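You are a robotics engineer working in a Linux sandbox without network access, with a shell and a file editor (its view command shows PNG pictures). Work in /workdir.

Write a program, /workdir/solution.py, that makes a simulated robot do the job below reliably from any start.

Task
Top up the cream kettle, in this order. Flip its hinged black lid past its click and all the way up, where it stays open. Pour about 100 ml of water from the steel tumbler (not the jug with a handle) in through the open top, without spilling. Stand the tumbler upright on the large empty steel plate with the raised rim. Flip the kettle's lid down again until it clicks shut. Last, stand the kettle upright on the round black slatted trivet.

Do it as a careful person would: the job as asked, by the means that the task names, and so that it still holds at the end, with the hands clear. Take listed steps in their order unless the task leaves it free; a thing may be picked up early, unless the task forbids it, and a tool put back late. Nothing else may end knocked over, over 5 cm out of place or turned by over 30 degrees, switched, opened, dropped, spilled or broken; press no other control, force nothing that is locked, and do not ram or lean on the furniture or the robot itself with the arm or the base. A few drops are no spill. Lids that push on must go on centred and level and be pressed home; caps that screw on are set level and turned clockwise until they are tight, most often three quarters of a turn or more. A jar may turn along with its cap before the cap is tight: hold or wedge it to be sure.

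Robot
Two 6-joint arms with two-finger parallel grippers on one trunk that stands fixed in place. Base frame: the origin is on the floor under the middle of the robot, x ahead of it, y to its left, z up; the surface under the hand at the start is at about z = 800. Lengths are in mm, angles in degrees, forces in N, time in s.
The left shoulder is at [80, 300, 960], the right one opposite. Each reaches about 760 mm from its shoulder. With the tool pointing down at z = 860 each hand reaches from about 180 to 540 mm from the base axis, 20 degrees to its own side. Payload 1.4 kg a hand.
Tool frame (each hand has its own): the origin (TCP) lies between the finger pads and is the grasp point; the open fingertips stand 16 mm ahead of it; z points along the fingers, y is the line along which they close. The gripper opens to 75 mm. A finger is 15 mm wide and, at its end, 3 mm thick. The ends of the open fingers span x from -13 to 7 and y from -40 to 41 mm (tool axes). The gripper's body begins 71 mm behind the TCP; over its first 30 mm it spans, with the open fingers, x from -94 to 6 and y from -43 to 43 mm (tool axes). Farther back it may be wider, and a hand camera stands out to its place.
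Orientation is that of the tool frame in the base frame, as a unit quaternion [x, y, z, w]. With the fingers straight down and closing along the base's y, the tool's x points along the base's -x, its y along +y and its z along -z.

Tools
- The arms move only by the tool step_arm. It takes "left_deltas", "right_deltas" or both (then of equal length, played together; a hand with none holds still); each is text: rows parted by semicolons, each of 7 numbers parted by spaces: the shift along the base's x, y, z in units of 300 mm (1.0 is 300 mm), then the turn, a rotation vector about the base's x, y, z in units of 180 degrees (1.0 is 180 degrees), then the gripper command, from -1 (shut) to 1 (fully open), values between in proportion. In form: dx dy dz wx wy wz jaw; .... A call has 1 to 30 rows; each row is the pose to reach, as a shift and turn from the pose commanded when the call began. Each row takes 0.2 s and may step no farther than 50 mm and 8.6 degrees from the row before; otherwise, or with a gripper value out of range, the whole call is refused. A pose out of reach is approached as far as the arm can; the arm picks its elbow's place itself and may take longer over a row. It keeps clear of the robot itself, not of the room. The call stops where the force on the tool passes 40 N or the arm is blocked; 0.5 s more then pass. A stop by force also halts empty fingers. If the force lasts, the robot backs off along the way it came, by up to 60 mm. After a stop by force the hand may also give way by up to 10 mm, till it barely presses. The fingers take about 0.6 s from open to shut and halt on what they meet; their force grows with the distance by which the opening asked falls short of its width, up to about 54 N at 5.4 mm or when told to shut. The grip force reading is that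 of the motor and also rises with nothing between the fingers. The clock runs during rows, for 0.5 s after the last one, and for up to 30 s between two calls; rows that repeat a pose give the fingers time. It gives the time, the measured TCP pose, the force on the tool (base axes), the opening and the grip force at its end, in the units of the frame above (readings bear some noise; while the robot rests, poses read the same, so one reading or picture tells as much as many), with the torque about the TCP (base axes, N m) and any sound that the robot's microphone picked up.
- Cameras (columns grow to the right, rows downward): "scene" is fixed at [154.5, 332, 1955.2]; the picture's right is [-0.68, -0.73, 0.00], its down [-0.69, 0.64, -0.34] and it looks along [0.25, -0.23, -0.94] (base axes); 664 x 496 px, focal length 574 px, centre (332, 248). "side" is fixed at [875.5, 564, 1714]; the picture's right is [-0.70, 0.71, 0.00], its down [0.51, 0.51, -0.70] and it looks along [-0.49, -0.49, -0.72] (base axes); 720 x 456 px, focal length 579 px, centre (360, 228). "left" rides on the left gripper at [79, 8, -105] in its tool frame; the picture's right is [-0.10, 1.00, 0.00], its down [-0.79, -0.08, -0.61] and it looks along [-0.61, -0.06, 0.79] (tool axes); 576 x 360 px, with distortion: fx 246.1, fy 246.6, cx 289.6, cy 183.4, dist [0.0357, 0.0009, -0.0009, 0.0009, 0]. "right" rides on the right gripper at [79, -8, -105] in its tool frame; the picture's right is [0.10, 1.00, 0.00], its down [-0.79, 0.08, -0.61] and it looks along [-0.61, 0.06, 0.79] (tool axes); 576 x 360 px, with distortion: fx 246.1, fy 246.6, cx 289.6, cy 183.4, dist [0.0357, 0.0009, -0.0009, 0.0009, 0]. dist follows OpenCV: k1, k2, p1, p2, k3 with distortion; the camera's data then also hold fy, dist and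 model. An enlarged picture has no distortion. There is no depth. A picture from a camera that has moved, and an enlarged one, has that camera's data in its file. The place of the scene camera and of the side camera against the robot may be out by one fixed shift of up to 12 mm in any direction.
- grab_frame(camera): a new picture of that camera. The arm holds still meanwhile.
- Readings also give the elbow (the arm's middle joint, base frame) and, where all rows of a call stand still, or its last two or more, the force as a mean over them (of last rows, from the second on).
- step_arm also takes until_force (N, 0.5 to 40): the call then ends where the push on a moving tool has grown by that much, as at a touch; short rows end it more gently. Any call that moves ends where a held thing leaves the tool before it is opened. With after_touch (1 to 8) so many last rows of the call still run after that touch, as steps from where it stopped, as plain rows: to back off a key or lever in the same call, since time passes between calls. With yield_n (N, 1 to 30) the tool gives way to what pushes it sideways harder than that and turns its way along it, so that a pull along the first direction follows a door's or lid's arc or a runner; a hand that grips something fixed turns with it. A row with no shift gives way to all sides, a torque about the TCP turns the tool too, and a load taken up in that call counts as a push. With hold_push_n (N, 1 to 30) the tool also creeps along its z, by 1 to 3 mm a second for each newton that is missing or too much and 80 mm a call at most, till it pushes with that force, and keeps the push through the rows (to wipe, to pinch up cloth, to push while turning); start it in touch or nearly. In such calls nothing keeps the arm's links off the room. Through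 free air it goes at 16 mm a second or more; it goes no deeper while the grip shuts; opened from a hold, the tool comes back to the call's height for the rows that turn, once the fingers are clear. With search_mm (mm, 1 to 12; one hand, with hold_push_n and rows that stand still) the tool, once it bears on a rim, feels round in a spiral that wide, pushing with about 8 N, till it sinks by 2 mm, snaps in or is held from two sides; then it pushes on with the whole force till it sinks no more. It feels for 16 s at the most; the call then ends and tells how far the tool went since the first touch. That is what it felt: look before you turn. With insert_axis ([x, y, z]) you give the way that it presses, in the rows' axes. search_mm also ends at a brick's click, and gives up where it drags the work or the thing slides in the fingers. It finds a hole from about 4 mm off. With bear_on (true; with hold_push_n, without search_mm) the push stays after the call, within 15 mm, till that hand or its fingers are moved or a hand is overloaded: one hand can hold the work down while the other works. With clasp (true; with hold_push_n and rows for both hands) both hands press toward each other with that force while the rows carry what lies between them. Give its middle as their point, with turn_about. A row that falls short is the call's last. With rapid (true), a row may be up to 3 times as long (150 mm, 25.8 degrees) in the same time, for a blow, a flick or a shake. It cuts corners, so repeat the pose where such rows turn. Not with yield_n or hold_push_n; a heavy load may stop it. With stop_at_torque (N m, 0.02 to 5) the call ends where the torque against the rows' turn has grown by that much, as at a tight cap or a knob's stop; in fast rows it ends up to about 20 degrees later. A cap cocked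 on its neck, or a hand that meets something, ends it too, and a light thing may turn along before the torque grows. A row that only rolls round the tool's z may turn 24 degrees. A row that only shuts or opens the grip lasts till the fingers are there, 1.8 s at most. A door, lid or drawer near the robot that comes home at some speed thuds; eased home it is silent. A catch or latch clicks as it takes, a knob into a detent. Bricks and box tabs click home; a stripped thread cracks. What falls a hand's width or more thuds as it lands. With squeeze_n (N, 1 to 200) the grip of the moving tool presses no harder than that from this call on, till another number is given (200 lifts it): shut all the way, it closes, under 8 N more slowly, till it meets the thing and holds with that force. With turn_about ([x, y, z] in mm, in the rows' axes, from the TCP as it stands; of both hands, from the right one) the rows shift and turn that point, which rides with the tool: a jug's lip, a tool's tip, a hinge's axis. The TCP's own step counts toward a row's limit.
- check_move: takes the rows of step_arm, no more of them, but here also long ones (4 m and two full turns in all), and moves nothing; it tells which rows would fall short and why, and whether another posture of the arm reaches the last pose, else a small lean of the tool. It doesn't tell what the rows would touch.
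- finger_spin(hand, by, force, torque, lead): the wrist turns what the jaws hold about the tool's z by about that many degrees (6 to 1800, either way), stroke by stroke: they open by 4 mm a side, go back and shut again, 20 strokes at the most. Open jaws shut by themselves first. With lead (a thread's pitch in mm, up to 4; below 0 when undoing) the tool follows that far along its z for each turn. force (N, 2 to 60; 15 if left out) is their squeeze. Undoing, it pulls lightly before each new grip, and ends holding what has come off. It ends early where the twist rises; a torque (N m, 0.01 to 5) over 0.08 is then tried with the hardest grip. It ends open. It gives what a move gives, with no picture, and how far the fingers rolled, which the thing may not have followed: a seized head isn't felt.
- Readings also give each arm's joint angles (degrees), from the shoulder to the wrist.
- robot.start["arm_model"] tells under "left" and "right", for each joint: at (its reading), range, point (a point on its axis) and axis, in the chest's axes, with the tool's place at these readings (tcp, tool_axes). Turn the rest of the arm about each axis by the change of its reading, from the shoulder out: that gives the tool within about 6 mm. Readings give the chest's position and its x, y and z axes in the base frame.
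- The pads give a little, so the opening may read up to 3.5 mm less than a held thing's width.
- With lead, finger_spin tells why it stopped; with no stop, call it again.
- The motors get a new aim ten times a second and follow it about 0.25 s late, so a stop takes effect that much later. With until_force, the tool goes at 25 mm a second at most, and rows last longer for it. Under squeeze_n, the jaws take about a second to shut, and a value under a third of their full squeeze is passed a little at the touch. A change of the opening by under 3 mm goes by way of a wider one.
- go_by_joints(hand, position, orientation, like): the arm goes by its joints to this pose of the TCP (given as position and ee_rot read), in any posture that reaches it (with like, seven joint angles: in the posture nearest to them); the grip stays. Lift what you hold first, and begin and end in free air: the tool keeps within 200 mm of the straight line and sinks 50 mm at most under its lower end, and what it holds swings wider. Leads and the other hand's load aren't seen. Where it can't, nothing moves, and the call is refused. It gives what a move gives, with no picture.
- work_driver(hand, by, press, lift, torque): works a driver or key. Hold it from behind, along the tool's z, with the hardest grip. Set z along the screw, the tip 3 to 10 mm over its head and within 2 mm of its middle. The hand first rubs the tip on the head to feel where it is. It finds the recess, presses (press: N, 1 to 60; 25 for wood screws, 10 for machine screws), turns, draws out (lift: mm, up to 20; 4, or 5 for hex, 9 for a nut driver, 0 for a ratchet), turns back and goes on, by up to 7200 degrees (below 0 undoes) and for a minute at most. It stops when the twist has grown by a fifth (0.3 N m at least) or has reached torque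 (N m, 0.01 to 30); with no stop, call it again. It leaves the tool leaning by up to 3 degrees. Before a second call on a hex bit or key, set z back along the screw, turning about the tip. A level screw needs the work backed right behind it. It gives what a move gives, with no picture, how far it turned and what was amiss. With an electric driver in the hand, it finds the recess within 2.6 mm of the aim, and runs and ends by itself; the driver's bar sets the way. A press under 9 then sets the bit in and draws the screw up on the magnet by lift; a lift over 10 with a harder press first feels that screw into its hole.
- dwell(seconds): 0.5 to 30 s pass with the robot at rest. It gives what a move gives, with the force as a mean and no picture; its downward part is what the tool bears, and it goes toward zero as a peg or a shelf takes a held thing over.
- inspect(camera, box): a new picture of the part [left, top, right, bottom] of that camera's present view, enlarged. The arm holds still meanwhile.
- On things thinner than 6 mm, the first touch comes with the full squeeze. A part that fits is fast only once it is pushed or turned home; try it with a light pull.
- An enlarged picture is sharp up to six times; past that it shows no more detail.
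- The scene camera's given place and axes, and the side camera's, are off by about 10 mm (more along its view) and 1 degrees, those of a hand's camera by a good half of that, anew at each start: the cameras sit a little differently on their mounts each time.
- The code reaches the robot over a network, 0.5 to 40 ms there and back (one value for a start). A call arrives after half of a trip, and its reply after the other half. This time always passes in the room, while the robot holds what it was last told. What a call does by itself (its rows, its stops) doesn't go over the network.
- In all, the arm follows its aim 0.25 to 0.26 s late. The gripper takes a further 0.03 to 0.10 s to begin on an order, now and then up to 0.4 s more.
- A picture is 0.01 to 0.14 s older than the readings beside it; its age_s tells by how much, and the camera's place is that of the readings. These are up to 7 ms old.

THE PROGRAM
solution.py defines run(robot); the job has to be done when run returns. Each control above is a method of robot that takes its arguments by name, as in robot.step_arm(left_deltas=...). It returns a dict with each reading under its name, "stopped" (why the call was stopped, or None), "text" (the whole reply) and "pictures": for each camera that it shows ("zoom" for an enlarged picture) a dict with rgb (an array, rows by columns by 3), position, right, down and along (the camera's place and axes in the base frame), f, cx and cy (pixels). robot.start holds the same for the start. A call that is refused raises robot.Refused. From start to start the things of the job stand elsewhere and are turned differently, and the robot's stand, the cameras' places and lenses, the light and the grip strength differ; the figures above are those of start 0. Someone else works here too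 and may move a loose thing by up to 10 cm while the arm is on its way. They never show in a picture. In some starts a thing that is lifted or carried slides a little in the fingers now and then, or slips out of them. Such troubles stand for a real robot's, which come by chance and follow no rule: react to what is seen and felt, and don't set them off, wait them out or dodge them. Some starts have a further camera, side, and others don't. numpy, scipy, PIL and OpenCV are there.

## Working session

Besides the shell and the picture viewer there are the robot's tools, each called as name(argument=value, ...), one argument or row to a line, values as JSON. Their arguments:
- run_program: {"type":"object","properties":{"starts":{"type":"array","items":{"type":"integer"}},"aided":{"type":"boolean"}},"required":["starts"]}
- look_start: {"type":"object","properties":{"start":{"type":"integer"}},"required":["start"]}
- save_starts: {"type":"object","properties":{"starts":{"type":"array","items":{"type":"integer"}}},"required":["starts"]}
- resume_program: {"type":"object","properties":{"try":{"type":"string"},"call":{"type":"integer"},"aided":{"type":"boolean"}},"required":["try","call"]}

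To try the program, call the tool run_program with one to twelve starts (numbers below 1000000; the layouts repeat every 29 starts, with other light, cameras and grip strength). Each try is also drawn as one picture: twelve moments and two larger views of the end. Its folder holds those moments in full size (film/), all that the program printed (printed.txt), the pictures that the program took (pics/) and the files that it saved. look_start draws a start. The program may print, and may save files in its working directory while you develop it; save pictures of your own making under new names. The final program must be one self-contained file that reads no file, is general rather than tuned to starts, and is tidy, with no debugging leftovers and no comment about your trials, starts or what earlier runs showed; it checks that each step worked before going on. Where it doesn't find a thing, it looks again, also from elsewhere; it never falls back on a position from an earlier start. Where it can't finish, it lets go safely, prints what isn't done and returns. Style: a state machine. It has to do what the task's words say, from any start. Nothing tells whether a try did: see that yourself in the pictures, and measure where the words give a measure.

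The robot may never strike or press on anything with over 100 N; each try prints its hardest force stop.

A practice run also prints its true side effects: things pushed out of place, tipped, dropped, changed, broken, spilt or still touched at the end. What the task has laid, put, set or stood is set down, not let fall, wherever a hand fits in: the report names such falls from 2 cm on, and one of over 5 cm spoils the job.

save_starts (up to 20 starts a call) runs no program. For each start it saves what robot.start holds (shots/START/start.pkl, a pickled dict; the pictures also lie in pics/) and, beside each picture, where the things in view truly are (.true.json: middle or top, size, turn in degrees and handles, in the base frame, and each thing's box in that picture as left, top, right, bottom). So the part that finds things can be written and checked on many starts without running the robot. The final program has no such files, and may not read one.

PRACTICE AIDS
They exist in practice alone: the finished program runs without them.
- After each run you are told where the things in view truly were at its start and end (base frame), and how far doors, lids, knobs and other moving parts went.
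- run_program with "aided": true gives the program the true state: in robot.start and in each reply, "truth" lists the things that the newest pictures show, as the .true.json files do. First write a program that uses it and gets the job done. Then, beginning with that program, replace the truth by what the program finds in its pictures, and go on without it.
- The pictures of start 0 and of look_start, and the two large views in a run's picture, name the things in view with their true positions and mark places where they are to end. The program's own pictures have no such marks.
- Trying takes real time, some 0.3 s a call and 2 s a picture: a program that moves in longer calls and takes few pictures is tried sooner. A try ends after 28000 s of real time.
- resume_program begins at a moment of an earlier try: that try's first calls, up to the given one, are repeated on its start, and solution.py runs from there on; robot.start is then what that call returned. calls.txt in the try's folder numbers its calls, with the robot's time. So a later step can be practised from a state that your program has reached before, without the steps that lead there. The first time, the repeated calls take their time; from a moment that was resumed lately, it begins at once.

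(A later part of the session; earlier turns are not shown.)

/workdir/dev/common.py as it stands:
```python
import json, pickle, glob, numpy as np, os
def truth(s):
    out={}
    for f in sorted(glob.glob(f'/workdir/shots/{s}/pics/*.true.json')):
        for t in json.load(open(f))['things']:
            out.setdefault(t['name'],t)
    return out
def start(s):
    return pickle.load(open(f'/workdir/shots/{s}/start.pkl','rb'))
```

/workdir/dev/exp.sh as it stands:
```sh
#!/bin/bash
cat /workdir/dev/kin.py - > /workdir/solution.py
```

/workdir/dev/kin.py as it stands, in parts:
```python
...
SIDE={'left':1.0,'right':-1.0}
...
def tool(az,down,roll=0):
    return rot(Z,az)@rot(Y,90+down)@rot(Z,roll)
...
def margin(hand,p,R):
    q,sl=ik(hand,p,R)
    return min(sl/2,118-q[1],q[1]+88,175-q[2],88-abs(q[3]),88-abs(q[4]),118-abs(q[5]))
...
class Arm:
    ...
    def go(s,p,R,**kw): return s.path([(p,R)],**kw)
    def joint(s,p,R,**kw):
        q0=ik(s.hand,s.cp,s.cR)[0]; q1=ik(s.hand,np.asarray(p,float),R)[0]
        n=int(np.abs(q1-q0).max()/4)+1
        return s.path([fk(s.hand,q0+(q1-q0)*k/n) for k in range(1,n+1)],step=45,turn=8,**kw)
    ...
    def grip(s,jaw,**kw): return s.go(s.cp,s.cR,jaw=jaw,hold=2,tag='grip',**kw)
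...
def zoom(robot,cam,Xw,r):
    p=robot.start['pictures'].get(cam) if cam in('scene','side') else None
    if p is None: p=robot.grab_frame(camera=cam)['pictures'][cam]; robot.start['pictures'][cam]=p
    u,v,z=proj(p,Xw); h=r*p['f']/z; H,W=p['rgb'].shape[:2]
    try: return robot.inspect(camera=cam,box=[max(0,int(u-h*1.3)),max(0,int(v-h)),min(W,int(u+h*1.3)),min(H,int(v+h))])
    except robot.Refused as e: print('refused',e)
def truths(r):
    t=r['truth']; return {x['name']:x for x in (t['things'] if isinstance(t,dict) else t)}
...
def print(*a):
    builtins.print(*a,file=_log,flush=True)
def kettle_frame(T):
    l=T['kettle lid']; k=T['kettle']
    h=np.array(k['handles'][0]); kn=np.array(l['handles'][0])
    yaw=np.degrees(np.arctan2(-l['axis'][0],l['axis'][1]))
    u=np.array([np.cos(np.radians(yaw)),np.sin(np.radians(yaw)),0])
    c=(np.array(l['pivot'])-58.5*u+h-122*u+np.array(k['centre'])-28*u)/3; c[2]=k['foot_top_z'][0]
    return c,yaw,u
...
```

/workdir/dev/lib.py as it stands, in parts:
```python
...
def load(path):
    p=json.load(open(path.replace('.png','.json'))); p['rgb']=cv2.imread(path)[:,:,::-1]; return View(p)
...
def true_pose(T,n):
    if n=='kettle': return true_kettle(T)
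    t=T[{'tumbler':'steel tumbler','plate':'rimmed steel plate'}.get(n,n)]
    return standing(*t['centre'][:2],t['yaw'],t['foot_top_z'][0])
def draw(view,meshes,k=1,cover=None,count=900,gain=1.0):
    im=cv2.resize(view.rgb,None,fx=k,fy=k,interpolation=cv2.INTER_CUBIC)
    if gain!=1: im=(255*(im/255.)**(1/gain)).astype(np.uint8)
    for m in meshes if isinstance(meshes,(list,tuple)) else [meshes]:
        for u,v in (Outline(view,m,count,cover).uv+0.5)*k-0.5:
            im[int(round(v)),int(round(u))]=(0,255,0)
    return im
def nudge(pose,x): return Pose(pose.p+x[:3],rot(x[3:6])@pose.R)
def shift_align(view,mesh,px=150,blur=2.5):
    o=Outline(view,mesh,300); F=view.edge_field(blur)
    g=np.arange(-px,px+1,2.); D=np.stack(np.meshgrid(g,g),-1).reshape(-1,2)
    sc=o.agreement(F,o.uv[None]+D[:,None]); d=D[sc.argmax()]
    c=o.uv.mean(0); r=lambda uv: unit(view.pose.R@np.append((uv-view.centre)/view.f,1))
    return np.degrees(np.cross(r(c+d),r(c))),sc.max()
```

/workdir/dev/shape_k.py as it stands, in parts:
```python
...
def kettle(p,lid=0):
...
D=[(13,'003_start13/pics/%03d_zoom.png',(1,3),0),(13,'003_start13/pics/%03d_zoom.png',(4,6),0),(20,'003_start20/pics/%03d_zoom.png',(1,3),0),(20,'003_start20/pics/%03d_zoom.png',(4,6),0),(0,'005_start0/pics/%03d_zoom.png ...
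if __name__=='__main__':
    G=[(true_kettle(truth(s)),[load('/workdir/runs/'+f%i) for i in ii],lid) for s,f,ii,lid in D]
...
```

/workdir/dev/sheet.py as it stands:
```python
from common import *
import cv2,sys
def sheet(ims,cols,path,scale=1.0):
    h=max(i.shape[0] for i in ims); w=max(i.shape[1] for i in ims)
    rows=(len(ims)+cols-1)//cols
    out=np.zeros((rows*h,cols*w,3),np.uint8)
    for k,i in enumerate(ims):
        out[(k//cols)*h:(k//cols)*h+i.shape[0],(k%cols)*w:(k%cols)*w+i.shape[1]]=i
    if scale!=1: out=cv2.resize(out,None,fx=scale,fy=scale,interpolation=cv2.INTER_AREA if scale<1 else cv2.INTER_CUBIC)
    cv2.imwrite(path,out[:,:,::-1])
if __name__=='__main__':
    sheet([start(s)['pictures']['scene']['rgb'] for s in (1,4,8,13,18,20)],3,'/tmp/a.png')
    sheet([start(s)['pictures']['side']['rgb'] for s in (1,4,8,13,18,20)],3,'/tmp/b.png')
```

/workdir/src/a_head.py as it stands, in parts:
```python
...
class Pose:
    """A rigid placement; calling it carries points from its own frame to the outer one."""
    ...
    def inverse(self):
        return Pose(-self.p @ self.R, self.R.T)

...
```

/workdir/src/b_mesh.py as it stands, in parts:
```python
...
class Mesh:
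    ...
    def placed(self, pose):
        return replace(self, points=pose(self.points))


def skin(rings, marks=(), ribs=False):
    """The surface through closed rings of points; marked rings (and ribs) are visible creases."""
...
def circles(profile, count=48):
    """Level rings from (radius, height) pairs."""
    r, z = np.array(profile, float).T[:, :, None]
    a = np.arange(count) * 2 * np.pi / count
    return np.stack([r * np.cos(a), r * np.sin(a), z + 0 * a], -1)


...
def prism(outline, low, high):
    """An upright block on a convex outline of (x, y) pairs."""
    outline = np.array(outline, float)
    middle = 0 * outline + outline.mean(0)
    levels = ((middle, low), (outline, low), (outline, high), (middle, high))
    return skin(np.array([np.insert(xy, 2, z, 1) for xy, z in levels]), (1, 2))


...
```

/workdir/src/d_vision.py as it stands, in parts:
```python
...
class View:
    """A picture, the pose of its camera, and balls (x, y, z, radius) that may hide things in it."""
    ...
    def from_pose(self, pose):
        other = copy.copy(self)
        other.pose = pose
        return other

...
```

View /tmp/a.png

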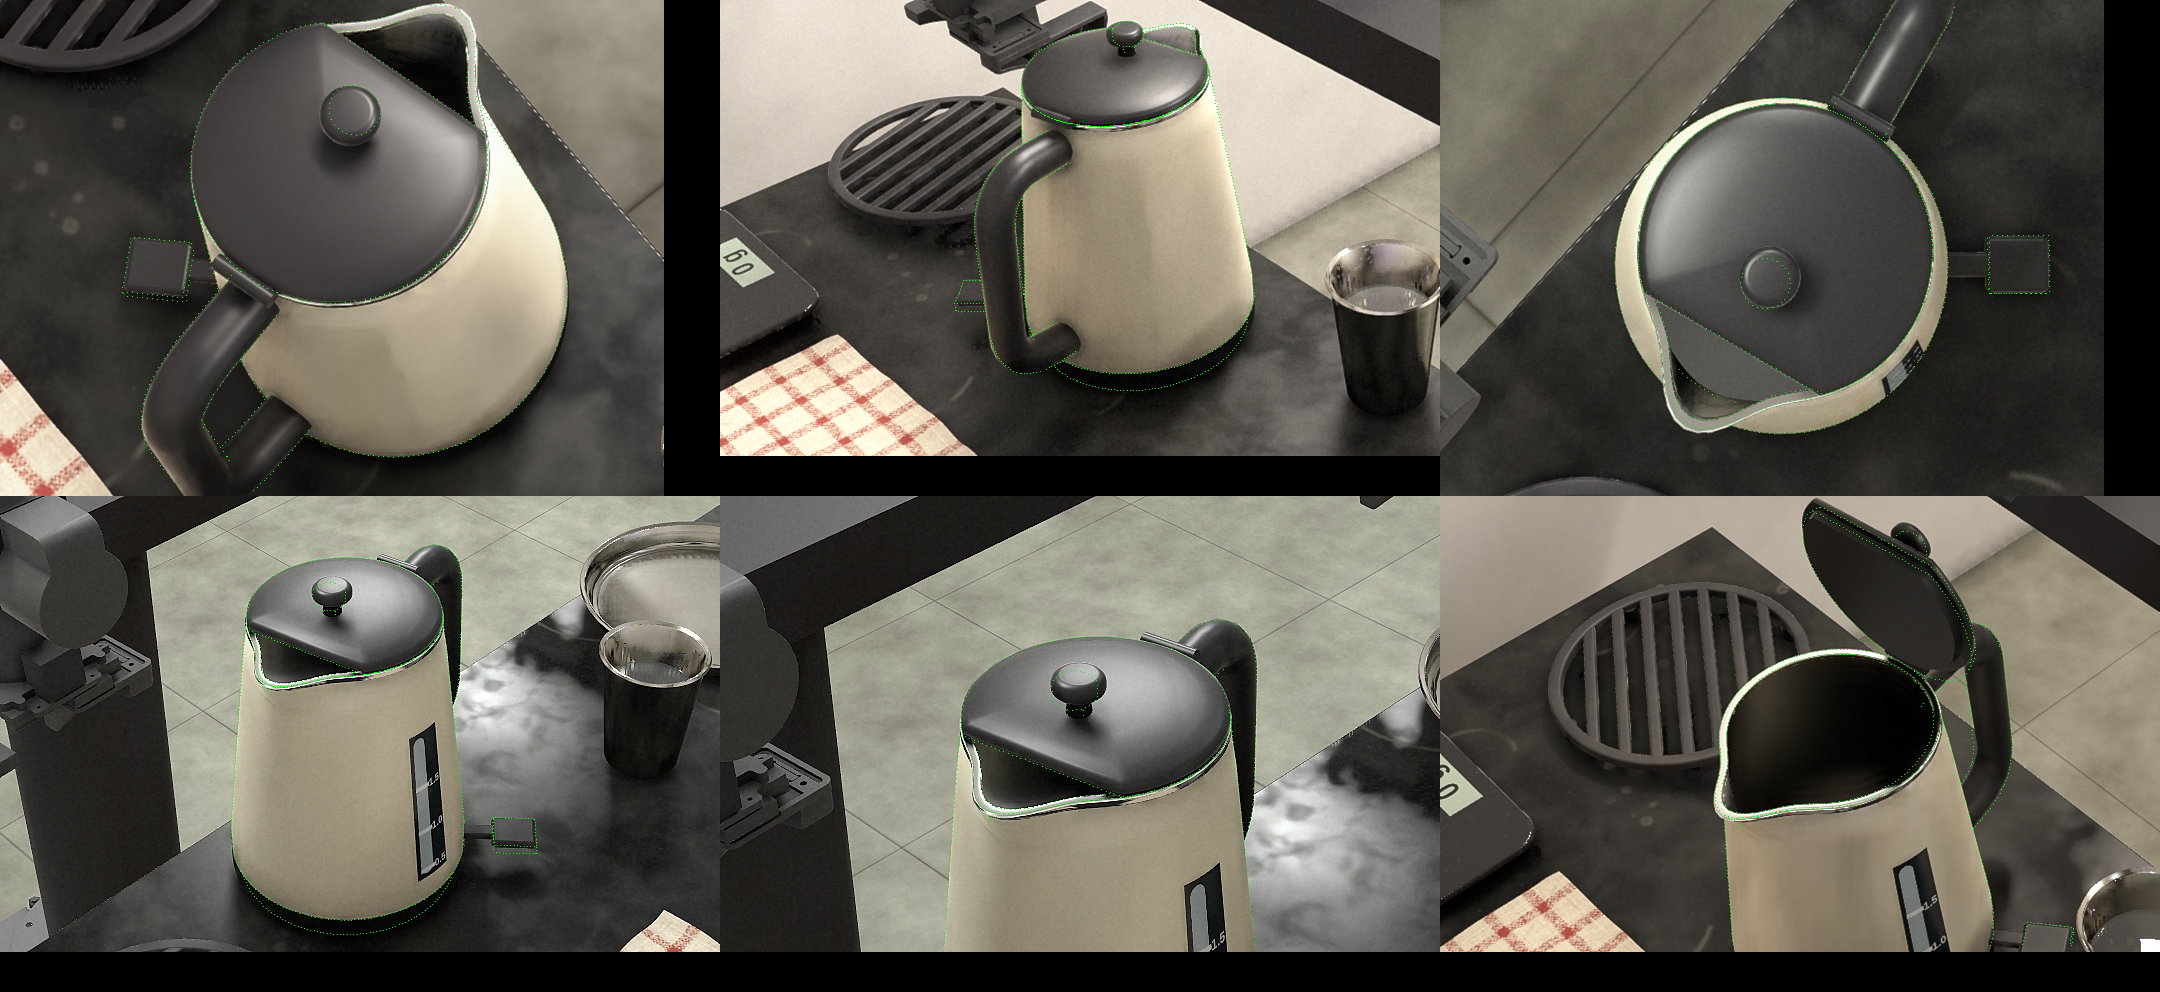

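```bash
cd /workdir/dev; ./exp.sh <<'EOF'
import pickle
def run(robot):
    L=Arm(robot,'left'); A=Arm(robot,'right'); out=[]
    T=truths(robot.start); c,yaw,u=kettle_frame(T)
    def keep(tag,r,H=None):
        if r is None: return
        out.append(dict(tag=tag,pic=list(r['pictures'].values())[0],read={k:v for k,v in (H or A).last.items() if k not in('pictures','truth')}))
    for H in (L,A):
        H.go(H.cp+[0,0,80],H.cR); H.joint([245,300*SIDE[H.hand],1080],tool(0,40))
    keep('scene',robot.grab_frame(camera='scene')); keep('side',robot.grab_frame(camera='side'))
    for cam in ('scene','side'):
        for n,r in (('kettle',170),('steel tumbler',85),('trivet',120),('rimmed steel plate',140)):
            keep(cam+':'+n,zoom(robot,cam,T[n]['centre'],r))
    keep('scene:flange',zoom(robot,'scene',[-30,0,893],100)); keep('scene:foot',zoom(robot,'scene',[60,0,20],260))
    for H in (L,A):
        s=SIDE[H.hand]; az0=np.degrees(np.arctan2(c[1]-300*s,c[0]-60))
        for g in (75,50,25,0,75):
            H.grip(g)
            keep(H.hand+':fingers',robot.inspect(camera=H.hand,box=[96,120,480,360]),H)
        for da,dn,roll,z in ((0,50,0,1050),(-35*s,50,0,1050),(25*s,50,0,1050),(0,50,50,1070),(0,50,-50,1070),(0,65,0,1040),(0,20,70,1080),(0,20,-70,1080),(0,50,0,1050)):
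            R=tool(az0+da,dn,roll); P=c-tool(az0+da,0)[:,2]*190; P[2]=z
            if margin(H.hand,P,R)<3: continue
            H.joint(P,R,hold=1); keep(H.hand+':kettle',robot.grab_frame(camera=H.hand),H)
            if roll==0: keep(H.hand+':kzoom',robot.inspect(camera=H.hand,box=[130,0,450,200]),H)
        H.joint([245,300*s,1080],tool(0,40))
    pickle.dump(out,open('data.pkl','wb'))
EOF
```

```text
(no output)
```

run_program(
  starts=[4,9,22,38],
  aided=true,
)

```text
start 4: the program ran to its end; ended at 113 s after 86 calls; force stops 0; side effects: none; picture: runs/008_start4/film.png
truly, at the start (base frame, mm): kettle lid middle [498.0, -42.0, 999.0], turned to -0.0 degrees (shut 0.0, open 82.0); steel tumbler middle [506.0, 196.0, 848.0], turned 99.0 degrees; kettle middle [526.0, -38.0, 898.0], turned 8.0 degrees; rimmed steel plate middle [547.0, 420.0, 811.0], turned -92.0 degrees; trivet middle [559.0, -300.0, 809.0], turned 95.0 degrees; kettle switch middle [564.0, -131.0, 822.0], turned to -0.0 degrees (shut 0.0, open 14.0); kitchen scale tare button middle [729.0, -320.0, 819.0], slid to -0.0 (shut 0.0, open 2.0); spoon middle [732.0, 295.0, 809.0], turned -88.0 degrees; noodle saucepan middle [799.0, 382.0, 846.0], turned -87.0 degrees; kitchen scale middle [815.0, -265.0, 809.0], turned -90.0 degrees; school tiffin box lid middle [785.0, 125.0, 852.0], turned -90.0 degrees; school tiffin box middle [785.0, 125.0, 828.0], turned -90.0 degrees
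truly, at the end (base frame, mm): kettle lid middle [498.0, -42.0, 999.0], turned to -0.0 degrees (shut 0.0, open 82.0); steel tumbler middle [506.0, 196.0, 848.0], turned 99.0 degrees; kettle middle [526.0, -38.0, 898.0], turned 8.0 degrees; rimmed steel plate middle [547.0, 420.0, 811.0], turned -92.0 degrees; trivet middle [559.0, -300.0, 809.0], turned 95.0 degrees; kettle switch middle [564.0, -131.0, 822.0], turned to -0.0 degrees (shut 0.0, open 14.0)
truly, parts that move: kettle lid turns from 0 (shut) to 82 (open) degrees: -0 at the start, -0 to -0 on the way, -0 at the end; kettle switch turns from 0 (shut) to 14 (open) degrees: -0 at the start, -0 to -0 on the way, -0 at the end; kitchen scale tare button slides from 0 (shut) to 2 (open) mm: -0 at the start, -0 to -0 on the way, -0 at the end

start 9: the program ran to its end; ended at 110 s after 86 calls; force stops 0; side effects: none; picture: runs/008_start9/film.png
truly, at the start (base frame, mm): kettle lid middle [501.0, -54.0, 999.0], turned to -0.0 degrees (shut 0.0, open 82.0); steel tumbler middle [574.0, 166.0, 848.0], turned -24.0 degrees; kettle middle [494.0, -27.0, 898.0], turned 107.0 degrees; rimmed steel plate middle [514.0, 406.0, 811.0], turned -2.0 degrees; trivet middle [462.0, -269.0, 809.0], turned -177.0 degrees; kitchen scale tare button middle [679.0, -320.0, 819.0], slid to -0.0 (shut 0.0, open 2.0); spoon middle [682.0, 295.0, 809.0], turned -88.0 degrees; kettle switch middle [580.0, 24.0, 822.0], turned to -0.0 degrees (shut 0.0, open 14.0); noodle saucepan middle [749.0, 382.0, 846.0], turned -87.0 degrees; kitchen scale middle [765.0, -265.0, 809.0], turned -90.0 degrees; school tiffin box lid middle [735.0, 125.0, 852.0], turned -90.0 degrees; school tiffin box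 middle [735.0, 125.0, 828.0], turned -90.0 degrees; fork middle [798.0, 265.0, 811.0], turned -90.0 degrees; checked dish cloth middle [764.0, -57.0, 802.0], its own corners [[660.0, 45.0, 804.0], [662.0, -161.0, 801.0], [869.0, -157.0, 801.0], [865.0, 45.0, 801.0]], 100% lying open
truly, at the end (base frame, mm): kettle lid middle [501.0, -54.0, 999.0], turned to -0.0 degrees (shut 0.0, open 82.0); steel tumbler middle [574.0, 166.0, 848.0], turned -24.0 degrees; kettle middle [494.0, -27.0, 898.0], turned 107.0 degrees; rimmed steel plate middle [514.0, 406.0, 811.0], turned -2.0 degrees; trivet middle [462.0, -269.0, 809.0], turned -177.0 degrees
truly, parts that move: kettle lid turns from 0 (shut) to 82 (open) degrees: -0 at the start, -0 to -0 on the way, -0 at the end; kitchen scale tare button slides from 0 (shut) to 2 (open) mm: -0 at the start, -0 to -0 on the way, -0 at the end; kettle switch turns from 0 (shut) to 14 (open) degrees: -0 at the start, -0 to -0 on the way, -0 at the end

start 22: the program ran to its end; ended at 115 s after 86 calls; force stops 0; side effects: none; picture: runs/008_start22/film.png
truly, at the start (base frame, mm): kettle lid middle [571.0, 17.0, 999.0], turned to -0.0 degrees (shut 0.0, open 82.0); steel tumbler middle [495.0, 219.0, 848.0], turned -126.0 degrees; kettle middle [570.0, -11.0, 898.0], turned -90.0 degrees; rimmed steel plate middle [498.0, 439.0, 811.0], turned 28.0 degrees; trivet middle [530.0, -210.0, 809.0], turned -90.0 degrees; kettle switch middle [473.0, -35.0, 822.0], turned to -0.0 degrees (shut 0.0, open 14.0); kitchen scale tare button middle [679.0, -270.0, 819.0], slid to -0.0 (shut 0.0, open 2.0); spoon middle [682.0, 345.0, 809.0], turned -88.0 degrees; school tiffin box lid middle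 [735.0, 175.0, 852.0], turned -90.0 degrees; school tiffin box middle [735.0, 175.0, 828.0], turned -90.0 degrees; kitchen scale middle [765.0, -215.0, 809.0], turned -90.0 degrees; noodle saucepan middle [749.0, 432.0, 846.0], turned -87.0 degrees; fork middle [798.0, 315.0, 811.0], turned -90.0 degrees
truly, at the end (base frame, mm): kettle lid middle [571.0, 17.0, 999.0], turned to -0.0 degrees (shut 0.0, open 82.0); steel tumbler middle [495.0, 219.0, 848.0], turned -126.0 degrees; kettle middle [570.0, -11.0, 898.0], turned -90.0 degrees; rimmed steel plate middle [498.0, 439.0, 811.0], turned 28.0 degrees; trivet middle [530.0, -210.0, 809.0], turned -90.0 degrees; kettle switch middle [473.0, -35.0, 822.0], turned to -0.0 degrees (shut 0.0, open 14.0)
truly, parts that move: kettle lid turns from 0 (shut) to 82 (open) degrees: -0 at the start, -0 to -0 on the way, -0 at the end; kettle switch turns from 0 (shut) to 14 (open) degrees: -0 at the start, -0 to -0 on the way, -0 at the end; kitchen scale tare button slides from 0 (shut) to 2 (open) mm: -0 at the start, -0 to -0 on the way, -0 at the end

start 38: the program ran to its end; ended at 112 s after 86 calls; force stops 0; side effects: none; picture: runs/008_start38/film.png
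truly, at the start (base frame, mm): kettle lid middle [501.0, -54.0, 999.0], turned to -0.0 degrees (shut 0.0, open 82.0); steel tumbler middle [574.0, 166.0, 848.0], turned -24.0 degrees; kettle middle [494.0, -27.0, 898.0], turned 107.0 degrees; rimmed steel plate middle [514.0, 406.0, 811.0], turned -2.0 degrees; trivet middle [462.0, -269.0, 809.0], turned -177.0 degrees; kitchen scale tare button middle [679.0, -320.0, 819.0], slid to -0.0 (shut 0.0, open 2.0); spoon middle [682.0, 295.0, 809.0], turned -88.0 degrees; kettle switch middle [580.0, 24.0, 822.0], turned to -0.0 degrees (shut 0.0, open 14.0); noodle saucepan middle [749.0, 382.0, 846.0], turned -87.0 degrees; kitchen scale middle [765.0, -265.0, 809.0], turned -90.0 degrees; school tiffin box lid middle [735.0, 125.0, 852.0], turned -90.0 degrees; school tiffin box middle [735.0, 125.0, 828.0], turned -90.0 degrees; fork middle [798.0, 265.0, 811.0], turned -90.0 degrees; checked dish cloth middle [764.0, -57.0, 802.0], its own corners [[660.0, 45.0, 804.0], [662.0, -161.0, 801.0], [869.0, -157.0, 801.0], [865.0, 45.0, 801.0]], 100% lying open
truly, at the end (base frame, mm): kettle lid middle [501.0, -54.0, 999.0], turned to -0.0 degrees (shut 0.0, open 82.0); steel tumbler middle [574.0, 166.0, 848.0], turned -24.0 degrees; kettle middle [494.0, -27.0, 898.0], turned 107.0 degrees; rimmed steel plate middle [514.0, 406.0, 811.0], turned -2.0 degrees; trivet middle [462.0, -269.0, 809.0], turned -177.0 degrees
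truly, parts that move: kettle lid turns from 0 (shut) to 82 (open) degrees: -0 at the start, -0 to -0 on the way, -0 at the end; kitchen scale tare button slides from 0 (shut) to 2 (open) mm: -0 at the start, -0 to -0 on the way, -0 at the end; kettle switch turns from 0 (shut) to 14 (open) degrees: -0 at the start, -0 to -0 on the way, -0 at the end
```

```bash
cd /workdir/dev; cat >> lib.py <<'EOF'
def data(s,tag=''): return [d for d in pickle.load(open(f'/workdir/runs/008_start{s}/data.pkl','rb')) if tag in d['tag']]
EOF
python3 - <<'EOF'
from lib import *
g=lambda s,t,i=0: data(s,t)[i]['pic']['rgb']
sheet([g(9,'scene:steel'),g(22,'scene:steel'),g(38,'scene:steel'),g(22,'scene:triv'),g(9,'scene:rimmed'),g(9,'scene:flange'),g(9,'scene:foot'),g(9,'left:fingers',0),g(22,'right:fingers',1),g(22,'right:kzoom',0),g(22,'left:kettle',2),g(4,'left:kettle',6)],4,'/tmp/a.png',0.75)
EOF
```

```text
(no output)
```

View /tmp/a.png

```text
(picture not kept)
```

```bash
cd /workdir/dev; cat > shape_all.py <<'EOF'
from lib import *
import shape_k
P=dict(shape_k.P0); P.update(r1=77.5,r2=77.5,r3=69,r4=58.5,r5=58.7,sp=22,sw=18,rl=58,cut=42,swa=-60,h1z=180,h6=42,h5z=42,h4x=124)
FIX=dict(z5=196,kr=12,ks=5,sz=150)
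for k in FIX: P.pop(k)
P.update(tb=28.,tt=35,tr=38.2,tri=34.5,trz=94.5,pr=108,pf=91,pz=20,vr=90,vi=80.5,vs=21.5,vw=3.8,vz=14,
  bx0=-60,bx1=180,by=430,bz1=893,bz0=833,fx=-30,fr=44,fz=898,por=26,ox=0,oa=229,ob=95,oz=25,cr=88,dr=152,dz=70)
def tumbler(g): return skin(circles([(0,0),(g.tb-3,0),(g.tb,4),(g.tt,91),(g.tr,g.trz),(g.tr-1.5,96),(g.tri,95),(g.tb-1,4),(0,3)]),(6,))
def plate(g): return skin(circles([(96,0),(g.pr-3,18),(g.pr,g.pz),(g.pr-4,21),(g.pf,4),(0,4)],64),(4,))
def trivet(g):
    m=skin(circles([(g.vi,g.vz-4),(g.vr,g.vz-4),(g.vr,g.vz+1),(g.vi,g.vz+1),(g.vi,g.vz-4)],64))
    for k in range(-3,4):
        h=np.sqrt(82**2-(k*21.5)**2); m+=box((-h,k*g.vs-g.vw,g.vz-2),(h,k*g.vs+g.vw,g.vz+2))
    return m
def stand(g):
    a,b=g.oa,g.ob
    return (box((g.bx0,-g.by,g.bz0),(g.bx1,g.by,g.bz1))+skin(circles([(g.fr,g.bz1),(g.fr,g.fz),(g.por,g.fz),(g.por,1300)],24)+g.fx*X,(1,))
      +(prism([(a,-b),(a,b),(b,a),(-b,a),(-a,b),(-a,-b),(-b,-a),(b,-a)],0,g.oz)+skin(circles([(g.dr,g.oz),(g.dr,g.dz),(g.cr,g.dz),(g.cr,g.bz0)],32),(1,2))).placed(Pose(g.ox*X)))
_c={}
def meshes(p):
    key=tuple(p.values())
    if key not in _c:
        g=type('P',(),p); _c[key]=dict(kettle=shape_k.kettle({**p,**FIX}),tumbler=tumbler(g),plate=plate(g),trivet=trivet(g),stand=stand(g))
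    return _c[key]
NM={'kettle':'kettle','steel tumbler':'tumbler','trivet':'trivet','rimmed steel plate':'plate','flange':'stand','foot':'stand'}
if __name__=='__main__':
    names=list(P); n=len(names); G=[]; x=list(P.values()); sp=[2]*(n-16)+[8]*16
    for s in (4,9,22,38):
        T=truth(s); tp=lambda o: Pose() if o=='stand' else true_pose(T,o)
        for cam in ('scene','side'):
            it=[(View(d['pic']),NM[d['tag'].split(':')[1]] if ':' in d['tag'] else 'stand') for d in data(s,cam)]
            it=[(v,o,tp(o)) for v,o in it]; v,o,t=it[1]
            r,sc=shift_align(v,meshes(P)[o].placed(t)); G.append(it); x+=[0,0,0,*r]; sp+=[8,8,8,.8,.8,.8]
    x=np.array(x,float); prior=x.copy(); prior[n:]=0
    def sub(i,p,c): return [(v.from_pose(nudge(v.pose,c)),meshes(p)[o].placed(t),None) for v,o,t in G[i]]
    for i in range(len(G)):
        x[n+6*i:n+6*i+6]=fit(lambda c:sub(i,P,c)[1:5],x[n+6*i:n+6*i+6],sp[-6:],(6,5,4,3,2,1.5,1),np.zeros(6))[0]
    scene=lambda x: sum([sub(i,dict(zip(names,x)),x[n+6*i:]) for i in range(len(G))],[])
    st=lambda y:[t for t,(v,o,_) in zip(scene(np.r_[x[:n-16],y,x[n:]]),sum(G,[])) if o=='stand']
    x[n-16:n]=fit(st,x[n-16:n],[15]*16,(15,12,9,6,4))[0]
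    x,sc=fit(scene,x,sp,(2,1.5,1,1,.7),prior,count=600)
    print({k:round(float(v),1) for k,v in zip(names,x)}); print(x[n:].reshape(-1,6),(sc*100).round())
    pickle.dump((dict(zip(names,x)),x[n:].reshape(-1,6)),open('shape.pkl','wb'))
    S=scene(x); sheet([draw(*S[i][:2],count=2500) for i in (12,14,15,16,18,21)],3,'/tmp/a.png')
EOF
time python3 shape_all.py
```

```text
{'rb': 79.3, 'zb': 13.0, 'r1': 79.2, 'r2': 77.2, 'r3': 68.9, 'r4': 59.1, 'z4': 194.1, 'r5': 59.2, 'sp': 22.8, 'sw': 19.9, 'rl': 58.0, 'zl': 199.4, 'zl1': 201.7, 'zl2': 207.0, 'zl3': 210.0, 'cut': 45.8, 'kz0': 216.1, 'kz1': 228.4, 'hr': 11.7, 'h0': 178.0, 'h1x': 100.1, 'h1z': 180.9, 'h2x': 119.7, 'h2z': 164.9, 'h3x': 121.1, 'h4x': 123.9, 'h4z': 60.9, 'h5x': 104.1, 'h5z': 42.7, 'h6': 41.2, 'swx': 124.3, 'swx0': 96.1, 'swy': 11.5, 'swa': -61.7, 'tb': 26.9, 'tt': 35.5, 'tr': 39.0, 'tri': 35.1, 'trz': 95.3, 'pr': 108.3, 'pf': 93.7, 'pz': 21.6, 'vr': 90.0, 'vi': 80.9, 'vs': 20.3, 'vw': 4.0, 'vz': 15.3, 'bx0': -78.7, 'bx1': 163.3, 'by': 432.8, 'bz1': 858.5, 'bz0': 795.7, 'fx': -45.9, 'fr': 43.8, 'fz': 862.5, 'por': 25.8, 'ox': -0.2, 'oa': 224.0, 'ob': 93.0, 'oz': 45.0, 'cr': 84.3, 'dr': 150.1, 'dz': 50.7}
[[  9.2  -4.8 -28.5  -0.5  -0.7   0.1]
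 [  1.4  -0.1 -17.2  -0.2   0.    0.3]
 [ -1.8   2.8  -8.8  -0.6  -0.    0.1]
 [ -4.7  -2.7 -20.3   0.5  -0.5   0.8]
 [-10.6  -2.7   1.4  -0.9  -1.1  -0.9]
 [ -2.7  -7.6 -17.8  -0.   -0.2  -0.3]
 [  7.5  -0.2   9.8   0.8  -0.2   1.1]
 [ -0.8  -4.3  -3.2  -0.2  -0.2  -0.2]] [72. 54. 90. 91. 78. 91. 74. 56. 46. 60. 90. 71. 72. 43. 90. 81. 84. 91. 49. 71. 52. 79. 86. 46. 80. 47. 80. 88. 75. 93. 81. 69. 70. 89. 55. 61. 65. 50. 76. 92. 65. 74.
 70. 75. 48. 90. 50. 65.]
real	0m8.220s
user	0m8.135s
sys	0m1.007s
```

View /tmp/a.png

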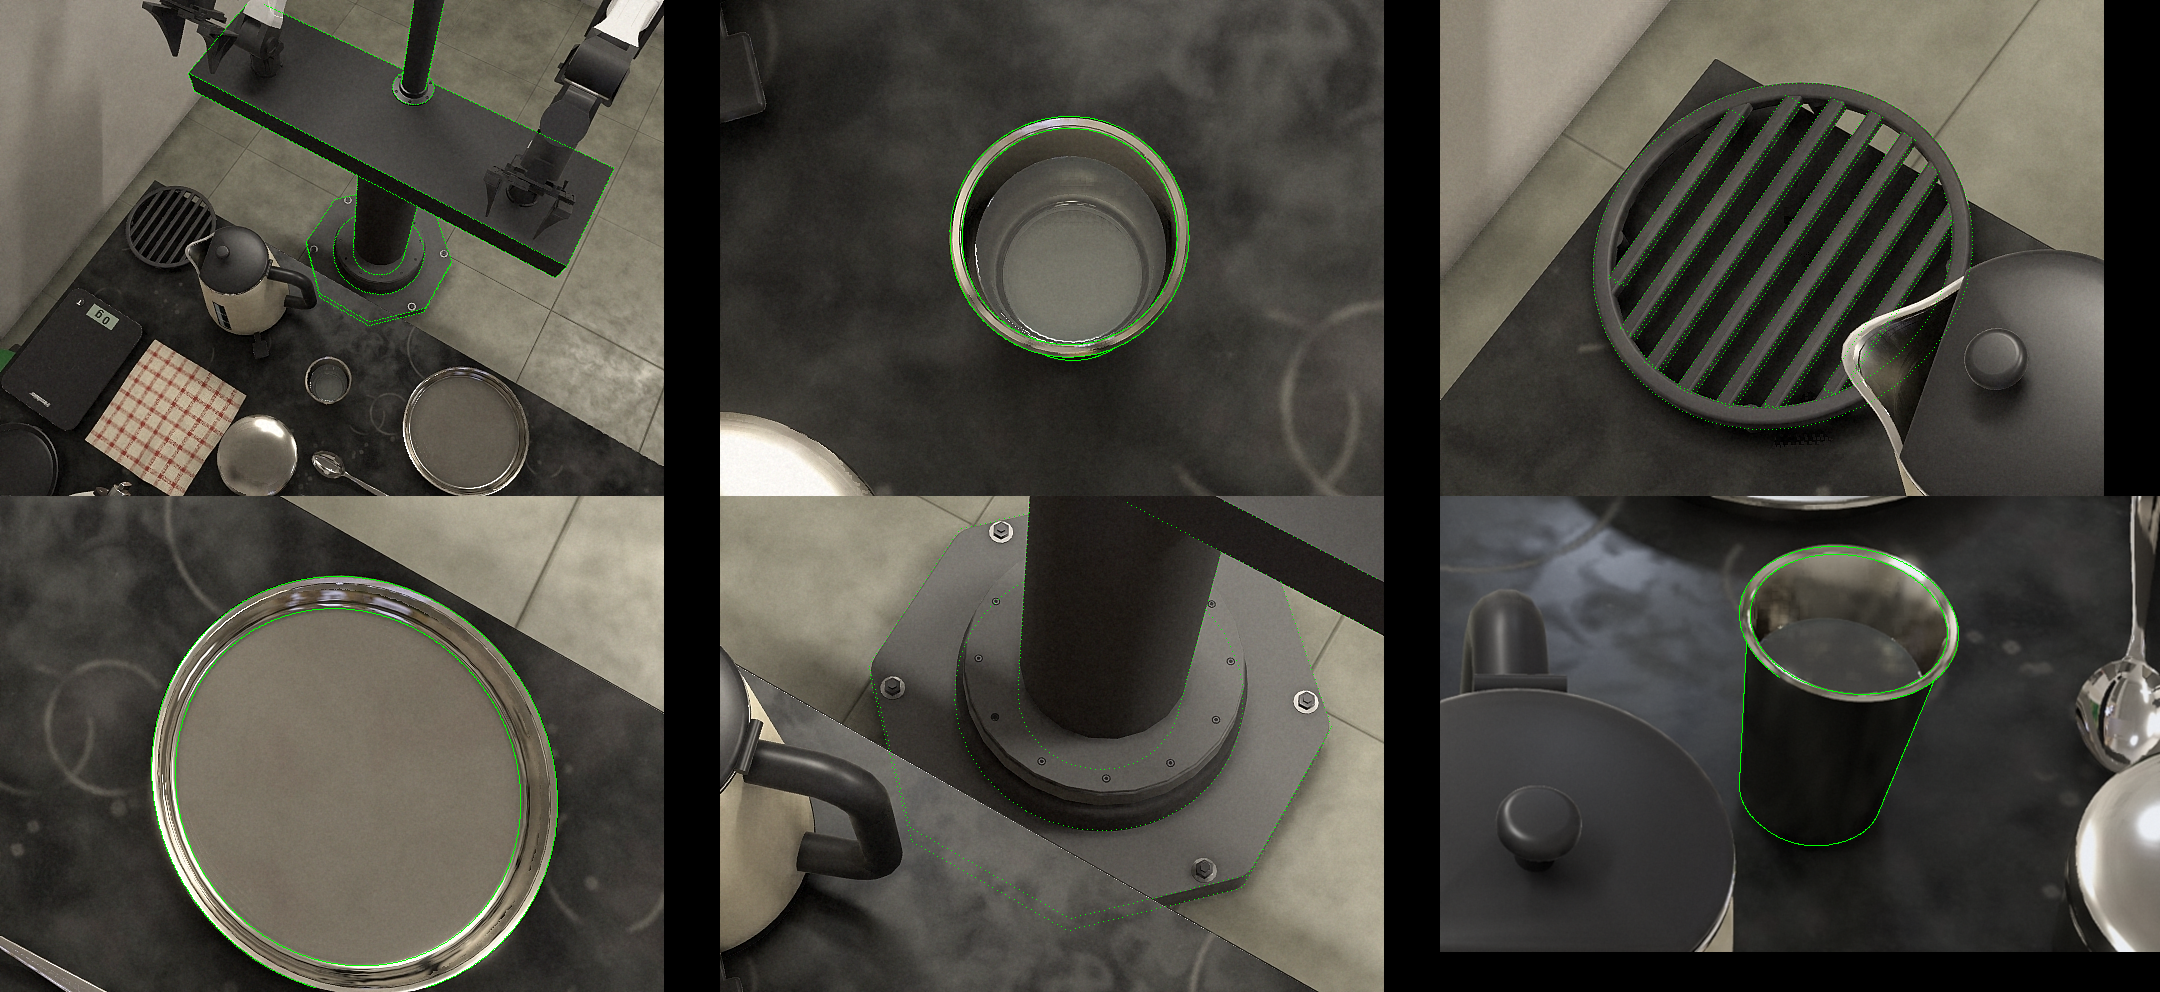

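```bash
cd /workdir/dev; cat > shape_stand.py <<'EOF'
from lib import *
import shape_all as A
P,_=pickle.load(open('shape.pkl','rb')); M=A.meshes(P)
S0=dict(bx0=-79,bx1=163,by=432,bz1=858,bz0=796,fx=-46,fr=43.8,fz=863,por=25.8,oa=224,ob=93,oz=35,cr=85)
_c={}
def stand(y):
    k=tuple(y)
    if k not in _c:
        g=type('P',(),dict(zip(S0,y))); a,b=g.oa,g.ob
        _c[k]=(box((g.bx0,-g.by,g.bz0),(g.bx1,g.by,g.bz1))+skin(circles([(g.fr,g.bz1),(g.fr,g.fz),(g.por,g.fz),(g.por,1300)],24)+g.fx*X,(1,))
          +prism([(a,-b),(a,b),(b,a),(-b,a),(-a,b),(-a,-b),(-b,-a),(b,-a)],0,g.oz)+skin(circles([(g.cr,130),(g.cr,g.bz0)],32)))
    return _c[k]
G=[];C=[];y=np.array(list(S0.values()),float)
def cam(v,c):
    w=v.from_pose(nudge(v.pose,c)); w.f=v.f*(1+c[6]/100); return w
for s in range(40):
    T=truth(s)
    for cn in ('scene',):
        v=View(start(s)['pictures'][cn]); m=None
        for o in ('kettle','tumbler','plate','trivet'):
            q=M[o].placed(true_pose(T,o)); m=q if m is None else m+q
        r,sc=shift_align(v,m,40,1.5); G.append((v,m)); C.append(np.r_[0,0,0,r,0])
sp=[8,8,12,.8,.8,.8,1]
for it in range(3):
    for i,(v,m) in enumerate(G):
        C[i],sc=fit(lambda c:[(cam(v,c),m,None),(cam(v,c),stand(y),None)],C[i],sp,(12,8,6,4,3) if it==0 else (4,3),np.zeros(7),count=800)
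    y,sc=fit(lambda y:[(cam(v,c),stand(y),None) for (v,m),c in zip(G,C)],y,[8]*len(y),(5,3),count=800)
    print(dict(zip(S0,y.round(1).tolist())),sc.min(),sc.mean())
C=np.array(C); np.set_printoptions(precision=2); print(C.mean(0),C.std(0),np.abs(C).max(0))
loc=np.array([c[:3]@v.pose.R for c,(v,m) in zip(C,G)]); print(loc.mean(0),loc.std(0))
EOF
time python3 shape_stand.py
python3 - <<'EOF'
from lib import *
ims=[]
for s,h,i in((9,'left',0),(22,'right',2)):
    d=data(s,h+':fingers')[i]; v=View(d['pic']); r=d['read']
    tool=Pose(r[h+'_position'],Rotation.from_quat(r[h+'_ee_rot']).as_matrix()); m=tool.inverse()@v.pose
    print(m.p,m.R.round(4).tolist(),v.f,v.centre,r[h+'_finger_gap'])
    ims.append(cv2.resize((255*(v.rgb/255.)**.6).astype(np.uint8),None,fx=1.5,fy=1.5))
sheet(ims,2,'/tmp/a.png')
EOF
```

```text
{'bx0': -78.9, 'bx1': 163.1, 'by': 432.5, 'bz1': 858.1, 'bz0': 795.7, 'fx': -46.0, 'fr': 43.6, 'fz': 862.8, 'por': 25.5, 'oa': 224.6, 'ob': 92.5, 'oz': 42.3, 'cr': 84.2} 0.47132003593275407 0.7689306702326534
{'bx0': -78.9, 'bx1': 163.2, 'by': 432.7, 'bz1': 858.1, 'bz0': 795.8, 'fx': -46.0, 'fr': 43.6, 'fz': 862.7, 'por': 25.5, 'oa': 224.5, 'ob': 92.4, 'oz': 44.2, 'cr': 84.2} 0.4809739522343043 0.7698578923204373
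{'bx0': -78.9, 'bx1': 163.3, 'by': 432.8, 'bz1': 858.1, 'bz0': 795.9, 'fx': -46.0, 'fr': 43.6, 'fz': 862.6, 'por': 25.5, 'oa': 224.4, 'ob': 92.3, 'oz': 45.2, 'cr': 84.1} 0.47579365530239404 0.7691089814565126
[-0.2   0.37 -5.58  0.03 -0.12 -0.01  0.26] [6.96 5.31 8.57 0.62 0.51 0.6  0.41] [17.77 11.22 26.31  1.31  1.33  1.27  0.98]
[1.03 1.54 5.39] [6.67 5.52 8.6 ]
[  78.     6.7 -104.8] [[-0.0965, -0.7873, -0.609], [0.9953, -0.075, -0.0608], [0.0022, -0.612, 0.7909]] [372.8 372.8] [290.3  94.9] 75.1
[  79.7   -8.2 -105.4] [[0.0998, -0.787, -0.6088], [0.995, 0.0785, 0.0616], [-0.0007, -0.612, 0.7909]] [372.8 372.8] [290.3  94.9] 24.8
real	0m13.297s
user	0m12.961s
sys	0m0.544s
```

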